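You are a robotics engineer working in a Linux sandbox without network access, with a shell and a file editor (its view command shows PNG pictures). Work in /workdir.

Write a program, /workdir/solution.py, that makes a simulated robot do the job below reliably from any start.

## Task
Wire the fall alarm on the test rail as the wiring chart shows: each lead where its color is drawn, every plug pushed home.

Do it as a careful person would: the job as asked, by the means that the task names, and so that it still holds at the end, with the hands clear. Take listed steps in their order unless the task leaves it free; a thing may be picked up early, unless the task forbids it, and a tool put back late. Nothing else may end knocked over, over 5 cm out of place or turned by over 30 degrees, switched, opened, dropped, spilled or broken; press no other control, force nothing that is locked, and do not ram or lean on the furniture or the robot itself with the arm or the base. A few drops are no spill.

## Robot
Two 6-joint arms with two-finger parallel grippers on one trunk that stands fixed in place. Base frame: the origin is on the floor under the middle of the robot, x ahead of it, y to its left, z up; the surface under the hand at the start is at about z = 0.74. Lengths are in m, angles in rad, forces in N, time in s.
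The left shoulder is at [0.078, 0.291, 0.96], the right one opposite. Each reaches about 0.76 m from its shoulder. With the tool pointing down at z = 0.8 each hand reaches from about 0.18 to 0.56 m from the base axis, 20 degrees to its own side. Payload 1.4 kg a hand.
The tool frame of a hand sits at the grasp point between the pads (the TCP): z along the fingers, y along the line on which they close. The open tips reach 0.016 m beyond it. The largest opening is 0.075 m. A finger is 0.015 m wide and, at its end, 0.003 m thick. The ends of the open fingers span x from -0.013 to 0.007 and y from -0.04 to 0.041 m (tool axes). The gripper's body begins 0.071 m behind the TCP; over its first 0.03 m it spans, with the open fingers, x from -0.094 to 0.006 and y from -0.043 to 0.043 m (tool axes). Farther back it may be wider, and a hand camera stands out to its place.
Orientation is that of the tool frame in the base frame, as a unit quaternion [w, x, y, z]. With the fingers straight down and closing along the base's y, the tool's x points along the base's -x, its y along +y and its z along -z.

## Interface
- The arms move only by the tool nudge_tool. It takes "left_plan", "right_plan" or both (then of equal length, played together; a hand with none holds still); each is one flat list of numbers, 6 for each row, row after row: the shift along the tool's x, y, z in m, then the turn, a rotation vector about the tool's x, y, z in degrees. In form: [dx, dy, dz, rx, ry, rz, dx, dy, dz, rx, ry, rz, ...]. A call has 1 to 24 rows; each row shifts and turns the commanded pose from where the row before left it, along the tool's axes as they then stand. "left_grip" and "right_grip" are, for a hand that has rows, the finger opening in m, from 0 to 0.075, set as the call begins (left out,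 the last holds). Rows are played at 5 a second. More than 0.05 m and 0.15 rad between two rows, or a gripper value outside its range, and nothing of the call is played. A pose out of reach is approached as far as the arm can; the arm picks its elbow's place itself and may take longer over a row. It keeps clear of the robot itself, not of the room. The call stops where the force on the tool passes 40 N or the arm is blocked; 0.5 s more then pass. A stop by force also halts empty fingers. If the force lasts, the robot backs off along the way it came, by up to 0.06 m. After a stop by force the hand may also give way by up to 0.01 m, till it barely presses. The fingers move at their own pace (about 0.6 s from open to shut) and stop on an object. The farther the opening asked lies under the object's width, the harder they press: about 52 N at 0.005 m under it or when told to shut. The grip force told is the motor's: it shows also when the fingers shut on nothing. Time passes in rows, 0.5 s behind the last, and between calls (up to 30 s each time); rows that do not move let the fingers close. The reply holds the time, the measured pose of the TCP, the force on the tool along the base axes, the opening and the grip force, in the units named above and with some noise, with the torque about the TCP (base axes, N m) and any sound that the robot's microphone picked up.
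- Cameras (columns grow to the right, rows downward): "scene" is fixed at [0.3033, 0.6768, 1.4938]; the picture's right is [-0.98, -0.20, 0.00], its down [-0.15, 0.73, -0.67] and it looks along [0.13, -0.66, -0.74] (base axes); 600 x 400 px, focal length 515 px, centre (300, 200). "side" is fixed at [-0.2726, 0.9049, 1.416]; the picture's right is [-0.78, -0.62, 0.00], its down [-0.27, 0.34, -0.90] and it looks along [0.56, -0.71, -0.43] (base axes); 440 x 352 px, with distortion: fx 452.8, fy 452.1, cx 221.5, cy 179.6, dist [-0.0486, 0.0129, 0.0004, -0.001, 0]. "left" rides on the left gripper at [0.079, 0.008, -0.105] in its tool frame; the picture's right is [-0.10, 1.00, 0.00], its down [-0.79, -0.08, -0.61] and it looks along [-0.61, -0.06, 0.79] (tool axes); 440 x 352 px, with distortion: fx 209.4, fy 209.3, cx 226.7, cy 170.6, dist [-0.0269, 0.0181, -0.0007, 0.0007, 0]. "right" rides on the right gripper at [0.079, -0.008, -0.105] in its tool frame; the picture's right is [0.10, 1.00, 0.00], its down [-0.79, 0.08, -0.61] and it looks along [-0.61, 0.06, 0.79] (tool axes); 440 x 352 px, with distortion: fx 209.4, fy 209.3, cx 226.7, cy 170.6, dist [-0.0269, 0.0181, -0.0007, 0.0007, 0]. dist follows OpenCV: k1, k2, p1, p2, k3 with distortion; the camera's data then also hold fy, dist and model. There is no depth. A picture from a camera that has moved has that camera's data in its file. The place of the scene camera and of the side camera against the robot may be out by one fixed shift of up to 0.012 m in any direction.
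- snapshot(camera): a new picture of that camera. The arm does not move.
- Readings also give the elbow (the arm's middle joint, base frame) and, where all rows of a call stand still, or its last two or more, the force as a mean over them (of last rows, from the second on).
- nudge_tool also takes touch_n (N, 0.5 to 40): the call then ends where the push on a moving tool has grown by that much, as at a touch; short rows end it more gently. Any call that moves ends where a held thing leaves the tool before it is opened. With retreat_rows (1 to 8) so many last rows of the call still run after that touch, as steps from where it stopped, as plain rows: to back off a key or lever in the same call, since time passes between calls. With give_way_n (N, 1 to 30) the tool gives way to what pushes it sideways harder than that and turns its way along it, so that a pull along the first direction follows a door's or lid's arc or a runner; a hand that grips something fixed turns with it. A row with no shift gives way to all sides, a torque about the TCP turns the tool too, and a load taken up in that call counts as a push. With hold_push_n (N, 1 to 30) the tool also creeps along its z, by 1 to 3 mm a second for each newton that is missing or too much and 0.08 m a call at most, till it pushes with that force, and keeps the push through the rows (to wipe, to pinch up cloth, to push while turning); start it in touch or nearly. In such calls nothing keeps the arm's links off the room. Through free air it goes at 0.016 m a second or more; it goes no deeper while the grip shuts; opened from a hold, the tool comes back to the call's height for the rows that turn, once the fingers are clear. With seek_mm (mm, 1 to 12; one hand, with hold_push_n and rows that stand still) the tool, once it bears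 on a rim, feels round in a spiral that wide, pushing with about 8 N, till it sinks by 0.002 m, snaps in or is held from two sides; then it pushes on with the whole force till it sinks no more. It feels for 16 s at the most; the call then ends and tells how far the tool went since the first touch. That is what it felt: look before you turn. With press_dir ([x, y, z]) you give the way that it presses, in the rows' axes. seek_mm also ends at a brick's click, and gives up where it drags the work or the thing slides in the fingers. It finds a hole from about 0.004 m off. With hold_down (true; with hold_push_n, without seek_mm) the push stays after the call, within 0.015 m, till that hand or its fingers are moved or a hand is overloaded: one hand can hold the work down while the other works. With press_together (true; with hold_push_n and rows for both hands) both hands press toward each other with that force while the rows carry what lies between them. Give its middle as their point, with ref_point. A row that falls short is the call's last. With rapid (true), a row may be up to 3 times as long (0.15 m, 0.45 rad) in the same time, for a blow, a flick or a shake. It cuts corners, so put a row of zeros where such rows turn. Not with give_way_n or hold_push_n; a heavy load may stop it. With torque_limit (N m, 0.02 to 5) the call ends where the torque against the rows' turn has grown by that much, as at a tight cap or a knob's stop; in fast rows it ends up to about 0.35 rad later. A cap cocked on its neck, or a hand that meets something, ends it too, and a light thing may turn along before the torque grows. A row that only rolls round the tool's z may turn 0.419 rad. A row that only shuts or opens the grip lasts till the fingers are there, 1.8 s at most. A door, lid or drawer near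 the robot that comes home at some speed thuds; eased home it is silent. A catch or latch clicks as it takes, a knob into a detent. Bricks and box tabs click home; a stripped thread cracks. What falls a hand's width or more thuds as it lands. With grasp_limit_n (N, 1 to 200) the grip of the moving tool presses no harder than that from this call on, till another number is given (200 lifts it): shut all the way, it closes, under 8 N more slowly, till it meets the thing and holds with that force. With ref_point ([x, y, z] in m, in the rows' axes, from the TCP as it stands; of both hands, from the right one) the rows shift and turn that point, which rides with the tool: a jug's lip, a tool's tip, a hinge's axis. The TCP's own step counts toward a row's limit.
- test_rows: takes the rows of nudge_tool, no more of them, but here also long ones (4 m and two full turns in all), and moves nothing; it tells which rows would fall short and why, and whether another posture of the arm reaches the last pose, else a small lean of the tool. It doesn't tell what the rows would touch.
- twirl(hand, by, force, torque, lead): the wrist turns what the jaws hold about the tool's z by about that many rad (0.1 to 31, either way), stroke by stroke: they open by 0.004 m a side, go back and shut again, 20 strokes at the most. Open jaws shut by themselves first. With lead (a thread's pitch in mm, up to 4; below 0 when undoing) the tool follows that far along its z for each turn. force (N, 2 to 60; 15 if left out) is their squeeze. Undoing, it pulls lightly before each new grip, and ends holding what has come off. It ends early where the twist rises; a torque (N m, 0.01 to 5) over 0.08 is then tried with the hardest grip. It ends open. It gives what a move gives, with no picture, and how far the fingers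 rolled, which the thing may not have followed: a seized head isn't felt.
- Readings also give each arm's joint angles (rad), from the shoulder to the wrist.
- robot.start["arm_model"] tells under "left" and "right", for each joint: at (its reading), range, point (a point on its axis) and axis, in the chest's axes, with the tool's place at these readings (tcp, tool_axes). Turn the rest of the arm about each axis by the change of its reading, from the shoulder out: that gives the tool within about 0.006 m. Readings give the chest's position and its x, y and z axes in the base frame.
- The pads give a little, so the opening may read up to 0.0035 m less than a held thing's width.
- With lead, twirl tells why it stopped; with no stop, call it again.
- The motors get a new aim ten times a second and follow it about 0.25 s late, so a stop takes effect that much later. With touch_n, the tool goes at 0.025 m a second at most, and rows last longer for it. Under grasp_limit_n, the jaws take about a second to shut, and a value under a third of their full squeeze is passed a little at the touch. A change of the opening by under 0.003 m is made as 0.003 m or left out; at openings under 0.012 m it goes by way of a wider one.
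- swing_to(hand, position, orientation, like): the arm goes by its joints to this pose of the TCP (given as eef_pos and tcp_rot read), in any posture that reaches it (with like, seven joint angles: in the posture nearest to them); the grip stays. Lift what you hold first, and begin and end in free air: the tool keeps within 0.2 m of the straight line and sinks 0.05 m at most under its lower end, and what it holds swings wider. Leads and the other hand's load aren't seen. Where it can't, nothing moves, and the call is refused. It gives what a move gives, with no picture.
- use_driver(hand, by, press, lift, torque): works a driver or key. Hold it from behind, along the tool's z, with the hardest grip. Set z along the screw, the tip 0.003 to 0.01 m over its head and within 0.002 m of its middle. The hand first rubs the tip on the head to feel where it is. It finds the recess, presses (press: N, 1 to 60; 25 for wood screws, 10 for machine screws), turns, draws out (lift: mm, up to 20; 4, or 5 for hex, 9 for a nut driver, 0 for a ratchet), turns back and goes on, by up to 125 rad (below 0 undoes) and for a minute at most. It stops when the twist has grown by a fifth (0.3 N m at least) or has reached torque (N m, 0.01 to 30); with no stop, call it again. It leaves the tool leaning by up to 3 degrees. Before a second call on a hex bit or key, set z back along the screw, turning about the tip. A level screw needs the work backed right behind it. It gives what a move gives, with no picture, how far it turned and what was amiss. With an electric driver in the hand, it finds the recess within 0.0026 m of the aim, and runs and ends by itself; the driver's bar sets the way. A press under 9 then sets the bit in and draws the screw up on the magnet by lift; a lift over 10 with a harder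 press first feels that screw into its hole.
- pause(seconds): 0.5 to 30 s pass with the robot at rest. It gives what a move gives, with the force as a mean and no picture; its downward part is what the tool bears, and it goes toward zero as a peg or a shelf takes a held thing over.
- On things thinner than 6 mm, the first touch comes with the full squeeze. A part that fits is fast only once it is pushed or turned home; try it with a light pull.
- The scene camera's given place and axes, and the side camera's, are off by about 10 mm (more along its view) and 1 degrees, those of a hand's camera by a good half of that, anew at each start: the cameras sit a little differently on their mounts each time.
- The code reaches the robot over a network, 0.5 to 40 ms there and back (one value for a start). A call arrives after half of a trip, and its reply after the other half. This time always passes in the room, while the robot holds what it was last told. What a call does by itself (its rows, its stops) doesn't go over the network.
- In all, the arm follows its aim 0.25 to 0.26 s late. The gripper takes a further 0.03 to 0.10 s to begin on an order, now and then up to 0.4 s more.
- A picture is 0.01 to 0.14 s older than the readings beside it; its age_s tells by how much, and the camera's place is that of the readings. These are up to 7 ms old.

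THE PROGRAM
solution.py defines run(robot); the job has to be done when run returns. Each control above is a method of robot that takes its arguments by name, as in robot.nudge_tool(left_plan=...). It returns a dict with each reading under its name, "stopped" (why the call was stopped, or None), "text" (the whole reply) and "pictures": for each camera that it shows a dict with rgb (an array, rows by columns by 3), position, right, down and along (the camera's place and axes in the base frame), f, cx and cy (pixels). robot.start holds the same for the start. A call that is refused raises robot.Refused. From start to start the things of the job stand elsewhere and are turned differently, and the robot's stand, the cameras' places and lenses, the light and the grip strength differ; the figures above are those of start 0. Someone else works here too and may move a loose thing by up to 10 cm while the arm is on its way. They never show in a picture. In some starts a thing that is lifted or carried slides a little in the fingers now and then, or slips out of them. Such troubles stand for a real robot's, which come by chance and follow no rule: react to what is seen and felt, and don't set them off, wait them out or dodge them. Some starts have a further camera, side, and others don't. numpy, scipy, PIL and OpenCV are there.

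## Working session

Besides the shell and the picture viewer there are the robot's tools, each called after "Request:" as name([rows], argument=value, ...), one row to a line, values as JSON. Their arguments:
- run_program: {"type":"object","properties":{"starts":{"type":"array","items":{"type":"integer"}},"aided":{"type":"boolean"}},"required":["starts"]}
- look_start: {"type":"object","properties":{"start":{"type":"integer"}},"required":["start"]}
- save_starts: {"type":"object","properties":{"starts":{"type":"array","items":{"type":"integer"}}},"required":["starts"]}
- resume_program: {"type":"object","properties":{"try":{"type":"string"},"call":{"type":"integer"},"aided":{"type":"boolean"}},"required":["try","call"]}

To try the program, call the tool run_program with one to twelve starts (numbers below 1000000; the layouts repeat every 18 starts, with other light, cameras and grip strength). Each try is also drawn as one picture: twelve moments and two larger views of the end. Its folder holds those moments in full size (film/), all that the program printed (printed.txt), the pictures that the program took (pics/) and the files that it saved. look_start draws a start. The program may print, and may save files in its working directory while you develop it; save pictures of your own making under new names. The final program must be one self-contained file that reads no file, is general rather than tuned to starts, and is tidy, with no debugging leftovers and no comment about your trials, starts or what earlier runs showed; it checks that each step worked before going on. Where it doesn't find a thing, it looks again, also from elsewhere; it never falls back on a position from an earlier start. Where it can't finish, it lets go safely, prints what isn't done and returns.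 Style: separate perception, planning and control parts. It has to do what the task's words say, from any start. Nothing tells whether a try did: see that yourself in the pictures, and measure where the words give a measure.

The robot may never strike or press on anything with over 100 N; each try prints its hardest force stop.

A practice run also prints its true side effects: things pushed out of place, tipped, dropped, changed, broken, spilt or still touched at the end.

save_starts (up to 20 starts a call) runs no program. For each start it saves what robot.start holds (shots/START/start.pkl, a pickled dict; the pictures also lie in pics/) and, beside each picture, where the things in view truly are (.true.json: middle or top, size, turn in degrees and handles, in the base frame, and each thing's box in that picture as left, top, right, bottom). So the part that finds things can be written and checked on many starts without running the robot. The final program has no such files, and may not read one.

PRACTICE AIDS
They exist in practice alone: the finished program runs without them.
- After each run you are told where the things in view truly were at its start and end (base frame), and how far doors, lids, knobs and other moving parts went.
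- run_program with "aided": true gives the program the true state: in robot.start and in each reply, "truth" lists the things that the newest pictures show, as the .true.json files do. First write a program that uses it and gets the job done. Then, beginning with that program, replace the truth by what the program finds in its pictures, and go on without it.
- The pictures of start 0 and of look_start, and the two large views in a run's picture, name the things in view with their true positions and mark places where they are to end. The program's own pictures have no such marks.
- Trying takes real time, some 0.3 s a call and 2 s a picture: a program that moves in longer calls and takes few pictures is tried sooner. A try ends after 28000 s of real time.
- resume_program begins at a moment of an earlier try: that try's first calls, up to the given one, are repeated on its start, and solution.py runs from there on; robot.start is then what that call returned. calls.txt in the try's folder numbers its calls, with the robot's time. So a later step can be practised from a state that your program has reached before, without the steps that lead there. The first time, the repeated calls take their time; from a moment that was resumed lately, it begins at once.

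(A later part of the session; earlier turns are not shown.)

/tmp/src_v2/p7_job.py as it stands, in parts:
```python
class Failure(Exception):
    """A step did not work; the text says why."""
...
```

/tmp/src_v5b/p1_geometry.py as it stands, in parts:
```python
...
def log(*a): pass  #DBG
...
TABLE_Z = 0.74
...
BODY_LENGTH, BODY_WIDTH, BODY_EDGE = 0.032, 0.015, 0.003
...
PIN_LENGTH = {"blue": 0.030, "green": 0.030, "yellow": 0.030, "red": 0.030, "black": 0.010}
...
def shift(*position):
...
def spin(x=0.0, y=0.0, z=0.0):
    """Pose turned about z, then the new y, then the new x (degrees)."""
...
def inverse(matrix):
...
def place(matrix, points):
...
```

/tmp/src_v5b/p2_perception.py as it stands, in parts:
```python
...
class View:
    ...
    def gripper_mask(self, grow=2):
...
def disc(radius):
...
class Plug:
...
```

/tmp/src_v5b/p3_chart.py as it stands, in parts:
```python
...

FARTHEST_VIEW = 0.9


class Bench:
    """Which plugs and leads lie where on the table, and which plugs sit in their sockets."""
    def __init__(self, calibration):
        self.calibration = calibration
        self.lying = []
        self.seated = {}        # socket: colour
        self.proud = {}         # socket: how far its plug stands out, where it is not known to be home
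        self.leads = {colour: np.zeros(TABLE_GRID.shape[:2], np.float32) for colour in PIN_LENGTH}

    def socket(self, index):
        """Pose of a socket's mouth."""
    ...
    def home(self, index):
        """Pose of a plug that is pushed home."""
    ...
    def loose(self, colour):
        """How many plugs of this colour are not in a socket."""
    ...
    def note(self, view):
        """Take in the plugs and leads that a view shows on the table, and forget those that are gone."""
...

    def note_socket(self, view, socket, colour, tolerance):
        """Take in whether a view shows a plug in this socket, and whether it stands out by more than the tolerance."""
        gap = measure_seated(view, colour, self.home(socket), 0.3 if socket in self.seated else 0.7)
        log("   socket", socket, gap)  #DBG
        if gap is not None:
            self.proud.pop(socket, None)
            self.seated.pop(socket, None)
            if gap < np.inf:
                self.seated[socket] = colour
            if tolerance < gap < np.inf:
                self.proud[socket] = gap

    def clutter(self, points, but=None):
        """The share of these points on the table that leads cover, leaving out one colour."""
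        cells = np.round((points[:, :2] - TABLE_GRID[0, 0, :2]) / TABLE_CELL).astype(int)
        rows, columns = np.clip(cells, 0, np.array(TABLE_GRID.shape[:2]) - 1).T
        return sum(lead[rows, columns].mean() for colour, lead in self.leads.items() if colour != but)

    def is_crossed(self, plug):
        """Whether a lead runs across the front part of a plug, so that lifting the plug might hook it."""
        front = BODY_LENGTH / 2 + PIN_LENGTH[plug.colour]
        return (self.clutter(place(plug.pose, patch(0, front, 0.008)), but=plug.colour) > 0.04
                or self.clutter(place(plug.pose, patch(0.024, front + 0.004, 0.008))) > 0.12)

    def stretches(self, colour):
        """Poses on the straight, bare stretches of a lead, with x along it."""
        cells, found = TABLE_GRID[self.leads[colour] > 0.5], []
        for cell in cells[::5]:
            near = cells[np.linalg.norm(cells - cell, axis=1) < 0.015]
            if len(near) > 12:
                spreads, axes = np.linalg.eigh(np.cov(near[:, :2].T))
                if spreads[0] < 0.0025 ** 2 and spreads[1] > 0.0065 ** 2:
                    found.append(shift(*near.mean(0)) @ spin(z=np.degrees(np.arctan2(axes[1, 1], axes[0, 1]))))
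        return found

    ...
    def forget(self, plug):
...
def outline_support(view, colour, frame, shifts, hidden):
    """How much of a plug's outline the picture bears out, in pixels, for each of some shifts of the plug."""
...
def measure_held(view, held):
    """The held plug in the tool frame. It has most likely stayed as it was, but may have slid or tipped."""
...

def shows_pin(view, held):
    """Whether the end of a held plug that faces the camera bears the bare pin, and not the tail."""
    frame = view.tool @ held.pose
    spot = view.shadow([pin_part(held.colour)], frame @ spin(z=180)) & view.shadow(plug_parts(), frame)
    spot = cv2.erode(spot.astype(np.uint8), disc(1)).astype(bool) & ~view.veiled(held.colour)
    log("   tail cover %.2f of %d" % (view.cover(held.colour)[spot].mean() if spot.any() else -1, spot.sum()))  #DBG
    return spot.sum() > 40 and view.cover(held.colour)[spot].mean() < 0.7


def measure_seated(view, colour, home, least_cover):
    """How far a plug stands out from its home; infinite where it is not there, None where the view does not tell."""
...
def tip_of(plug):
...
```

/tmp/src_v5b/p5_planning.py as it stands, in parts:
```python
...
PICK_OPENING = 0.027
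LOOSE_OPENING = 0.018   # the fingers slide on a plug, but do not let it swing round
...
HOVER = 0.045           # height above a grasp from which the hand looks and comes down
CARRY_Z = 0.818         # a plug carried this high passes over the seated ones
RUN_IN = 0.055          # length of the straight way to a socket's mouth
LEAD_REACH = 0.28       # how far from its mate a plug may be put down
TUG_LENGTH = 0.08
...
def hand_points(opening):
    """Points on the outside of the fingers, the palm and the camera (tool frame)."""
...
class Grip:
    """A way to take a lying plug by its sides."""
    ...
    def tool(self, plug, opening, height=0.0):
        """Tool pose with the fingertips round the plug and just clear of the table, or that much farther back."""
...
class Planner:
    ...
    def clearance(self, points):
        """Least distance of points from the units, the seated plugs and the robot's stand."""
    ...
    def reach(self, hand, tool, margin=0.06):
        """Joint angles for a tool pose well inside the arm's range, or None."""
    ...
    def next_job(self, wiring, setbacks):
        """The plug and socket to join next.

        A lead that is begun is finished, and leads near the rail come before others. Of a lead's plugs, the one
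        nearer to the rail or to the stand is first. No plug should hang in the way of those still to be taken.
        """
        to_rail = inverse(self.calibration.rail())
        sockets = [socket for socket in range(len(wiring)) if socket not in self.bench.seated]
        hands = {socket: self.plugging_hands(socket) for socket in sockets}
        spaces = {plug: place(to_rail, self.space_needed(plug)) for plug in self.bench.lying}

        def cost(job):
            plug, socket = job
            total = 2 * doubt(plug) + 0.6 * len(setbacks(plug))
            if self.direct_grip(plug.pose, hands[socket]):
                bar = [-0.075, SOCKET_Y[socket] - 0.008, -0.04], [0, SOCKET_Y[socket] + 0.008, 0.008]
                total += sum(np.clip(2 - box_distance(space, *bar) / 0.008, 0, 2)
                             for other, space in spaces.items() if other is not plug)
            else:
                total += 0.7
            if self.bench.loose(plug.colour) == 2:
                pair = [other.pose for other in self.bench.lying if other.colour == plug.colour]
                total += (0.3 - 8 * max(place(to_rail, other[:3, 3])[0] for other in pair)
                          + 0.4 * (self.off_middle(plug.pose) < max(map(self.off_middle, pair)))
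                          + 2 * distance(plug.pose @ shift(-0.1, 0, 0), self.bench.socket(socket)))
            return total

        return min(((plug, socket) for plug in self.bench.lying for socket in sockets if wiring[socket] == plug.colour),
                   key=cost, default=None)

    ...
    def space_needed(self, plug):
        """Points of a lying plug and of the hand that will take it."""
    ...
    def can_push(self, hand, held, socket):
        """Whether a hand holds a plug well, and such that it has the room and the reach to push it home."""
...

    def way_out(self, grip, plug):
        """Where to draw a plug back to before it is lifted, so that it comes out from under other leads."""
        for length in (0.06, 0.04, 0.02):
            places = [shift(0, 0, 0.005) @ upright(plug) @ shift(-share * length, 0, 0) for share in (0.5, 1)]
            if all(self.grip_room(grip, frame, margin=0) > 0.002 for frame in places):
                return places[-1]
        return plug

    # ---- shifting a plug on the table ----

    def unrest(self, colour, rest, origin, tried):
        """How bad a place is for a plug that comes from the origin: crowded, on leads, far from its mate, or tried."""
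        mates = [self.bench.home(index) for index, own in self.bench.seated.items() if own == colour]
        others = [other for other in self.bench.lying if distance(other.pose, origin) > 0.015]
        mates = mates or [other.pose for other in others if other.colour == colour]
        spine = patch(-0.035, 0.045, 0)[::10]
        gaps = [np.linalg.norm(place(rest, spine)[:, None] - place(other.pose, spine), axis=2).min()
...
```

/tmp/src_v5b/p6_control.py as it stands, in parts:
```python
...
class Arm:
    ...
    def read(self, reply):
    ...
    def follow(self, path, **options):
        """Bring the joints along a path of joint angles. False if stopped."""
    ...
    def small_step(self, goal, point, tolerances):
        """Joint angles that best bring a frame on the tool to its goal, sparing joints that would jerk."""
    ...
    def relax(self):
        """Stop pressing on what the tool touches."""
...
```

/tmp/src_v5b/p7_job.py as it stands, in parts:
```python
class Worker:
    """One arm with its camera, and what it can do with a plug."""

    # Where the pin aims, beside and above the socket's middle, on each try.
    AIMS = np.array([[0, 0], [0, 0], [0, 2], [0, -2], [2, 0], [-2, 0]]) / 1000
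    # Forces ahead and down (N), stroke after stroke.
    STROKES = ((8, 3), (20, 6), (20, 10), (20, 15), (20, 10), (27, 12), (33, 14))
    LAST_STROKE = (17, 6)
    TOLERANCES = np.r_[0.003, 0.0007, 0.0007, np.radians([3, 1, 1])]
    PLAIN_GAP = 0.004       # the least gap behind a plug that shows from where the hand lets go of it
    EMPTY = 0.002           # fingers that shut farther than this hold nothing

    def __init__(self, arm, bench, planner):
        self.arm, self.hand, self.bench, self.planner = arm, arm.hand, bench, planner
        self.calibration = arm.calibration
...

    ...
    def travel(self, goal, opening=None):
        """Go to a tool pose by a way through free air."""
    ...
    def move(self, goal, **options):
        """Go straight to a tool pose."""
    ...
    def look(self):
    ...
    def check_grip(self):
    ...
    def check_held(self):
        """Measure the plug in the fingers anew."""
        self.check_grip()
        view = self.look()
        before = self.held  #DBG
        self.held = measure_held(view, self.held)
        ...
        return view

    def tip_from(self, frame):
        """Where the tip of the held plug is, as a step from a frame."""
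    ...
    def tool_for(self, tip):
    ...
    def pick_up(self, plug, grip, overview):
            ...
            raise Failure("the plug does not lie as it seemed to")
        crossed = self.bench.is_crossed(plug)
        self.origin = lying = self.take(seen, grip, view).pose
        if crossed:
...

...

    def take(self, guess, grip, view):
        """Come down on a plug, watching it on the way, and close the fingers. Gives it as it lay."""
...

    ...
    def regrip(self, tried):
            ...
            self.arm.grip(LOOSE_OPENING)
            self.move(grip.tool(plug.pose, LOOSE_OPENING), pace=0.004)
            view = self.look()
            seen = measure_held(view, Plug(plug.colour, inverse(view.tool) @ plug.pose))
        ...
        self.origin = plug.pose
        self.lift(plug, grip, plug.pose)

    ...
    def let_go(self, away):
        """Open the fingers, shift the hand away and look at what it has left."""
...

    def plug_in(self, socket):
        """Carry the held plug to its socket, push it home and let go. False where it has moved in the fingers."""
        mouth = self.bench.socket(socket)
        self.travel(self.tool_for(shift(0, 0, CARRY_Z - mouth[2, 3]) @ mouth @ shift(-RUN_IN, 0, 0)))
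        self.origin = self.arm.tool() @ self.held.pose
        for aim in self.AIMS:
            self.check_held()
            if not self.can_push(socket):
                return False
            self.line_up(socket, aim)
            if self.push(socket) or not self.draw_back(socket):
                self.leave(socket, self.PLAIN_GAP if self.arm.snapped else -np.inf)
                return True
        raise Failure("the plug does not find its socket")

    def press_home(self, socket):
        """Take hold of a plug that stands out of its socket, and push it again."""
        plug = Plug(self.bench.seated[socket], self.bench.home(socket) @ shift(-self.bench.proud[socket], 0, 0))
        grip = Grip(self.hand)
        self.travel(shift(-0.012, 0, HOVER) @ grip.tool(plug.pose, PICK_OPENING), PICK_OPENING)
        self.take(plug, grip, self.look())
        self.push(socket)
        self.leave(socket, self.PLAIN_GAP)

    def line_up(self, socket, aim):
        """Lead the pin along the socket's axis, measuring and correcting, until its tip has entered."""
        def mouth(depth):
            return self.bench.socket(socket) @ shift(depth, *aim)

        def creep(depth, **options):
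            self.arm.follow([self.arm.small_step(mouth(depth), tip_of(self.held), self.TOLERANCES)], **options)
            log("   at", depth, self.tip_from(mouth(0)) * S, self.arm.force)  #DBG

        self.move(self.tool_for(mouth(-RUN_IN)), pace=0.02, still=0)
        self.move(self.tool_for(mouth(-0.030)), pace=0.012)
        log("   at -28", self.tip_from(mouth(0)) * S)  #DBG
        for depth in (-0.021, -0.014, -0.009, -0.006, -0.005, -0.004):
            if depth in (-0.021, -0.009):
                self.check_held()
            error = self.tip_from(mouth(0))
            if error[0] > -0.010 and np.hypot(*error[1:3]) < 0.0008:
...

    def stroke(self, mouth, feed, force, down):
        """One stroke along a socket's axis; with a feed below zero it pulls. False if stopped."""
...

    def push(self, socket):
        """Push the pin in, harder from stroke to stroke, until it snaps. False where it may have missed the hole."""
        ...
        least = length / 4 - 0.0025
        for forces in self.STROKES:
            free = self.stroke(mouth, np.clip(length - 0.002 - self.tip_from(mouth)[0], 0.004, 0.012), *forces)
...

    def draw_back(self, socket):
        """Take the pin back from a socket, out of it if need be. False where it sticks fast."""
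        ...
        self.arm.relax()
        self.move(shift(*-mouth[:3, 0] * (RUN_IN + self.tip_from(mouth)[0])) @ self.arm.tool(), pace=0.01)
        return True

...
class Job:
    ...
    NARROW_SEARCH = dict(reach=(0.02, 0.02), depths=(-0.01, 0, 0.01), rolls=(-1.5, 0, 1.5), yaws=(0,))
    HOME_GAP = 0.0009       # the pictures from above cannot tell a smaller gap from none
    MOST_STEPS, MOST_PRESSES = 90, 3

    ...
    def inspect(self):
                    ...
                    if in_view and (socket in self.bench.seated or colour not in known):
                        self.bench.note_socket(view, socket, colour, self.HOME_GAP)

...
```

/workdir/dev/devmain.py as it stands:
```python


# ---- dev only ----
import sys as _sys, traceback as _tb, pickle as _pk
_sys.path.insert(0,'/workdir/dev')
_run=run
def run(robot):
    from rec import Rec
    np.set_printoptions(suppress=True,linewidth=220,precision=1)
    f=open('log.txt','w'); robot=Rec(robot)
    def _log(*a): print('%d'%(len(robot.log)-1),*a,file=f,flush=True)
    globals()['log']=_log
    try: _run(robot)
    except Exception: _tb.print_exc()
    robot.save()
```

View /workdir/v/m.png

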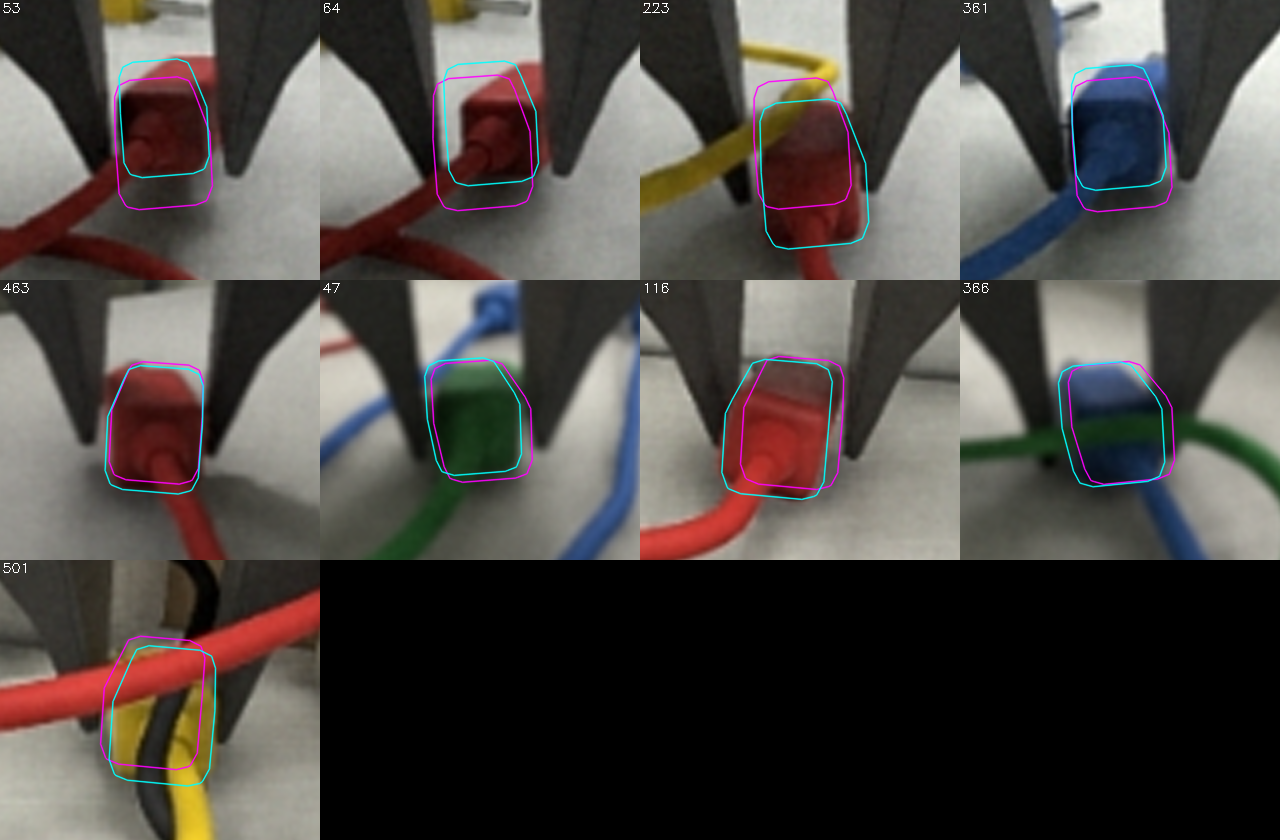

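```bash
cd /workdir; python3 - <<'E'
def sub(s,old,new):
    assert s.count(old)==1,(s.count(old),old); return s.replace(old,new)
def between(s,a,b,new):
    i=s.index(a); j=s.index(b,i); return s[:i]+new+s[j:]
p='src/p3_chart.py'; s=open(p).read()
s=sub(s,"""FARTHEST_VIEW = 0.9
""","""FARTHEST_VIEW = 0.9
PLAIN_GAP = 0.004       # the least gap behind a plug that shows from where the hand lets go of it
LEAST_GAP = 0.0009      # the least gap that shows from above
""")
s=sub(s,"""        self.proud = {}         # socket: how far""","""        self.snapped = set()    # the sockets whose plugs have been heard to snap home
        self.proud = {}         # socket: how far""")
s=between(s,"    def note_socket(self","    def clutter(self",'''    def note_socket(self, view, socket, colour, tolerance):
        """Take in whether a view shows a plug in this socket, and whether it stands out by more than the tolerance."""
        gap = measure_seated(view, colour, self.home(socket), 0.3 if socket in self.seated else 0.7)
        log("   socket", socket, gap)  #DBG
        if gap is None:
            return
        heard = socket in self.snapped and gap < PLAIN_GAP
        self.vacate(socket)
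        if gap < np.inf:
            self.seat(socket, colour, heard, None if heard and gap < tolerance else gap)

    def seat(self, socket, colour, snapped, gap):
        """Note a plug in a socket, with the gap behind it where it is not home."""
        self.seated[socket] = colour
        if snapped:
            self.snapped.add(socket)
        if gap is not None:
            self.proud[socket] = gap

    def vacate(self, socket):
        self.seated.pop(socket, None)
        self.proud.pop(socket, None)
        self.snapped.discard(socket)

''')
s=sub(s,'''    def stretches(self, colour):''','''    def lies_under(self, colour):
        """Whether a lead that is not yet wired crosses over this one, and would be dragged along with it."""
        own = (self.leads[colour] > 0.5).astype(np.uint8)
        gaps = cv2.morphologyEx(own, cv2.MORPH_CLOSE, disc(7)) > own
        return any((gaps & (lead > 0.6)).sum() > 2 for other, lead in self.leads.items()
                   if other != colour and self.loose(other))

    def stretches(self, colour):''')
s=sub(s,'''def shows_pin(view, held):''','''def measure_slide(view, plug):
    """How far a plug between the loosened fingers has slid along the table; zero where the view does not tell."""
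    shifts = np.array(list(itertools.product(np.arange(-18, 18.1), np.arange(-2, 2.1), (-0.5, 0.5)))) / 1000
    support = outline_support(view, plug.colour, plug.pose, shifts, view.gripper_mask(0)) - 150 * np.abs(shifts[:, 0])
    log("   loose", shifts[support.argmax()] * 1e3, "%.0f" % support.max())  #DBG
    return shifts[support.argmax(), 0] if support.max() > 20 else 0.0


def shows_pin(view, held):''')
open(p,'w').write(s)

p='src/p5_planning.py'; s=open(p).read()
s=sub(s,"""RUN_IN = 0.055          # length of the straight way to a socket's mouth
""","""RUN_IN = 0.018          # the straight way to a socket is short, so that the plug sweeps no lead along
""")
s=between(s,"    def way_out(self","    # ---- shifting a plug",'''    def way_out(self, hand, held, tool):
        """Where to take the tool so that leads slide off the plug in it: back, with the pin pointing down."""
        start = tool @ held.pose
        for back, dip in sorted(itertools.product((0.07, 0.045, 0.02), (40, 20, 0)), key=lambda way: -way[0] - way[1] / 900):
            rise = 0.005 + (BODY_LENGTH / 2 + PIN_LENGTH[held.colour]) * np.sin(np.radians(dip))
            tools = [shift(0, 0, share * rise) @ start @ shift(-share * back, 0, 0) @ spin(y=share * dip)
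                     @ inverse(held.pose) for share in (1 / 3, 2 / 3, 1)]
            points = np.vstack([place(tool, hand_points(BODY_WIDTH)) for tool in tools])
            if (self.clearance(points) > 0.004 and points[:, 2].min() > TABLE_Z
                    and all(self.reach(hand, tool, 0) is not None for tool in tools)):
                log("   way out", back, dip)  #DBG
                return tools[-1]
        return tool

''')
s=sub(s,"""                total += (0.3 - 8 * max(place(to_rail, other[:3, 3])[0] for other in pair)
""","""                total += (0.3 - 8 * max(place(to_rail, other[:3, 3])[0] for other in pair) + buried[plug.colour]
""")
s=sub(s,"""        spaces = {plug: place(to_rail, self.space_needed(plug)) for plug in self.bench.lying}
""","""        spaces = {plug: place(to_rail, self.space_needed(plug)) for plug in self.bench.lying}
        buried = {colour: 0.9 * self.bench.lies_under(colour) for colour in PIN_LENGTH}
        log("   under", [colour for colour in buried if buried[colour]])  #DBG
""")
s=sub(s,"""        A lead that is begun is finished, and leads near the rail come before others. Of a lead's plugs, the one
        nearer to the rail or to the stand is first. No plug should hang in the way of those still to be taken.
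""","""        A lead that is begun is finished; leads on top or near the rail come before others. Of a lead's plugs, the
        one nearer to the rail or to the stand is first. No plug should hang in the way of those still to be taken.
""")
open(p,'w').write(s)

p='src/p7_job.py'; s=open(p).read()
s=sub(s,"""    PLAIN_GAP = 0.004       # the least gap behind a plug that shows from where the hand lets go of it
""","")
s=sub(s,"""    HOME_GAP = 0.0009       # the pictures from above cannot tell a smaller gap from none
""","")
s=sub(s,"self.HOME_GAP","LEAST_GAP")
s=between(s,"        crossed = self.bench.is_crossed(plug)\n","    def take(self",'''        self.origin = self.take(seen, grip, view).pose
        view = self.lift(plug)
        if grip.fit_for_work and self.held.misfit < 0.5 and shows_pin(view, self.held):
            log("   REVERSED")  #DBG
            self.held.pose = self.held.pose @ spin(z=180)

    def lift(self, plug):
        """Lift the plug that has just been taken, out from under other leads, and measure it in the fingers."""
        self.bench.forget(plug)
        if self.bench.is_crossed(plug):
            self.shed()
        rise = CARRY_Z - (self.arm.tool() @ self.held.pose)[2, 3]
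        self.move(shift(0, 0, max(rise, 0.02)) @ self.arm.tool(), pace=0.02)
        return self.check_held()

    def shed(self):
        """Draw the held plug back with its pin pointing down, so that leads that lie across it slide off."""
        self.move(self.planner.way_out(self.hand, self.held, self.arm.tool()), pace=0.01, still=2)

''')
s=between(s,"            view = self.look()\n            seen = measure_held(view, Plug(plug.colour, inverse","            self.move(grip.tool(plug.pose, LOOSE_OPENING), pace=0.004)\n            self.close_on",'''            plug.pose = plug.pose @ shift(measure_slide(self.look(), plug), 0, 0)
''')
s=sub(s,"self.lift(plug, grip, plug.pose)","self.lift(plug)")
s=between(s,"    def plug_in(self","    def stroke(self",'''    def plug_in(self, socket):
        """Carry the held plug to its socket, push it home and let go. False where it has moved in the fingers."""
        for aim in self.AIMS:
            mouth = self.bench.socket(socket)
            self.travel(self.tool_for(mouth @ shift(-RUN_IN - 0.01, 0, CARRY_Z - mouth[2, 3])))
            self.origin = self.arm.tool() @ self.held.pose
            self.check_held()
            if not self.can_push(socket):
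                return False
            self.line_up(socket, aim)
            if self.push(socket, self.STROKES) or not self.draw_back(socket):
                self.leave(socket)
                return True
        raise Failure("the plug does not find its socket")

    def press_home(self, socket):
        """Take hold of a plug that stands out of its socket, and push it again.

        One that will not snap home most likely pinches a lead. It is drawn out, and stays in the fingers.
        """
        plug = Plug(self.bench.seated[socket], self.bench.home(socket) @ shift(-self.bench.proud[socket], 0, 0))
        grip, was_home = Grip(self.hand), socket in self.bench.snapped
        self.travel(shift(-0.012, 0, HOVER) @ grip.tool(plug.pose, PICK_OPENING), PICK_OPENING)
        self.take(plug, grip, self.look())
        self.bench.vacate(socket)
        self.push(socket, self.STROKES[:3] if was_home else self.STROKES)
        self.arm.snapped |= was_home
        if self.arm.snapped or not self.draw_back(socket):
            self.leave(socket)

    def line_up(self, socket, aim):
        """Lead the pin along the socket's axis, measuring and correcting, until its tip has entered."""
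        def mouth(depth):
            return self.bench.socket(socket) @ shift(depth, *aim)

        def creep(depth, **options):
            self.arm.follow([self.arm.small_step(mouth(depth), tip_of(self.held), self.TOLERANCES)], **options)
            log("   at", depth, self.tip_from(mouth(0)) * S, self.arm.force)  #DBG

        self.move(self.tool_for(mouth(-RUN_IN)), pace=0.01)
        log("   at -18", self.tip_from(mouth(0)) * S)  #DBG
        for depth in (-0.014, -0.011, -0.008, -0.006, -0.005, -0.004):
            if depth in (-0.014, -0.008):
                self.check_held()
            error = self.tip_from(mouth(0))
            if depth > -0.010 and error[0] > -0.011 and np.hypot(*error[1:3]) < 0.0008:
                break
            creep(depth, pace=0.004, still=3)
        self.check_grip()
        creep(min(0.006, PIN_LENGTH[self.held.colour] / 3), pace=0.0012, still=1)

''')
s=sub(s,"def push(self, socket):","def push(self, socket, strokes):")
s=sub(s,"for forces in self.STROKES:","for forces in strokes:")
s=between(s,"        self.move(shift(*-mouth[:3, 0] * (RUN_IN","\n\n# =====",'''        self.move(shift(*-mouth[:3, 0] * (0.04 + self.tip_from(mouth)[0])) @ self.arm.tool(), pace=0.01, still=2)
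        self.origin = self.arm.tool() @ self.held.pose
        self.shed()
        return True

    def leave(self, socket):
        """Let go of a plug in a socket, and see whether it is home."""
        self.arm.relax()
        colour, gap = self.held.colour, PIN_LENGTH[self.held.colour] - self.tip_from(self.bench.socket(socket))[0]
        self.bench.seat(socket, colour, self.arm.snapped, None if self.arm.snapped else gap)
        log("  left", socket, "snapped" if self.arm.snapped else "NOT SNAPPED")  #DBG
        view = self.let_go(shift(-0.012, 0, HOVER))
        self.bench.note_socket(view, socket, colour, PLAIN_GAP)
        self.bench.note(view)
''')
open(p,'w').write(s)
E
sed -n '/# ---- the whole/,$p' src/p7_job.py | head -5
```

```text
    # ---- the whole ----

    def join(self, plug, socket):
        """One step toward getting this plug into this socket."""
        hands, setbacks = self.planner.plugging_hands(socket), self.setbacks(plug)
```

```bash
cd /workdir; ls; wc -l src/*; cat dev/build.sh
```

```text
__pycache__
dev
pics
runs
shots
solution.py
src
start0
v
   278 src/p1_geometry.py
   536 src/p2_perception.py
   263 src/p3_chart.py
   380 src/p5_planning.py
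   135 src/p6_control.py
   575 src/p7_job.py
  2167 total
#!/bin/bash
# build.sh [dev|final]: dev -> solution.py with logging; final -> solution.py without
cd /workdir; cat src/p*.py > dev/sol.py
if [ "$1" = dev ]; then cat dev/sol.py dev/devmain.py > solution.py; fi
if [ "$1" = final ]; then grep -v '#DBG$' dev/sol.py | sed 's/except Failure as failure:  #KEEP/except Failure:/' > solution.py; fi
python3 -m pyflakes dev/sol.py 2>/dev/null; python3 -m py_compile dev/sol.py
```

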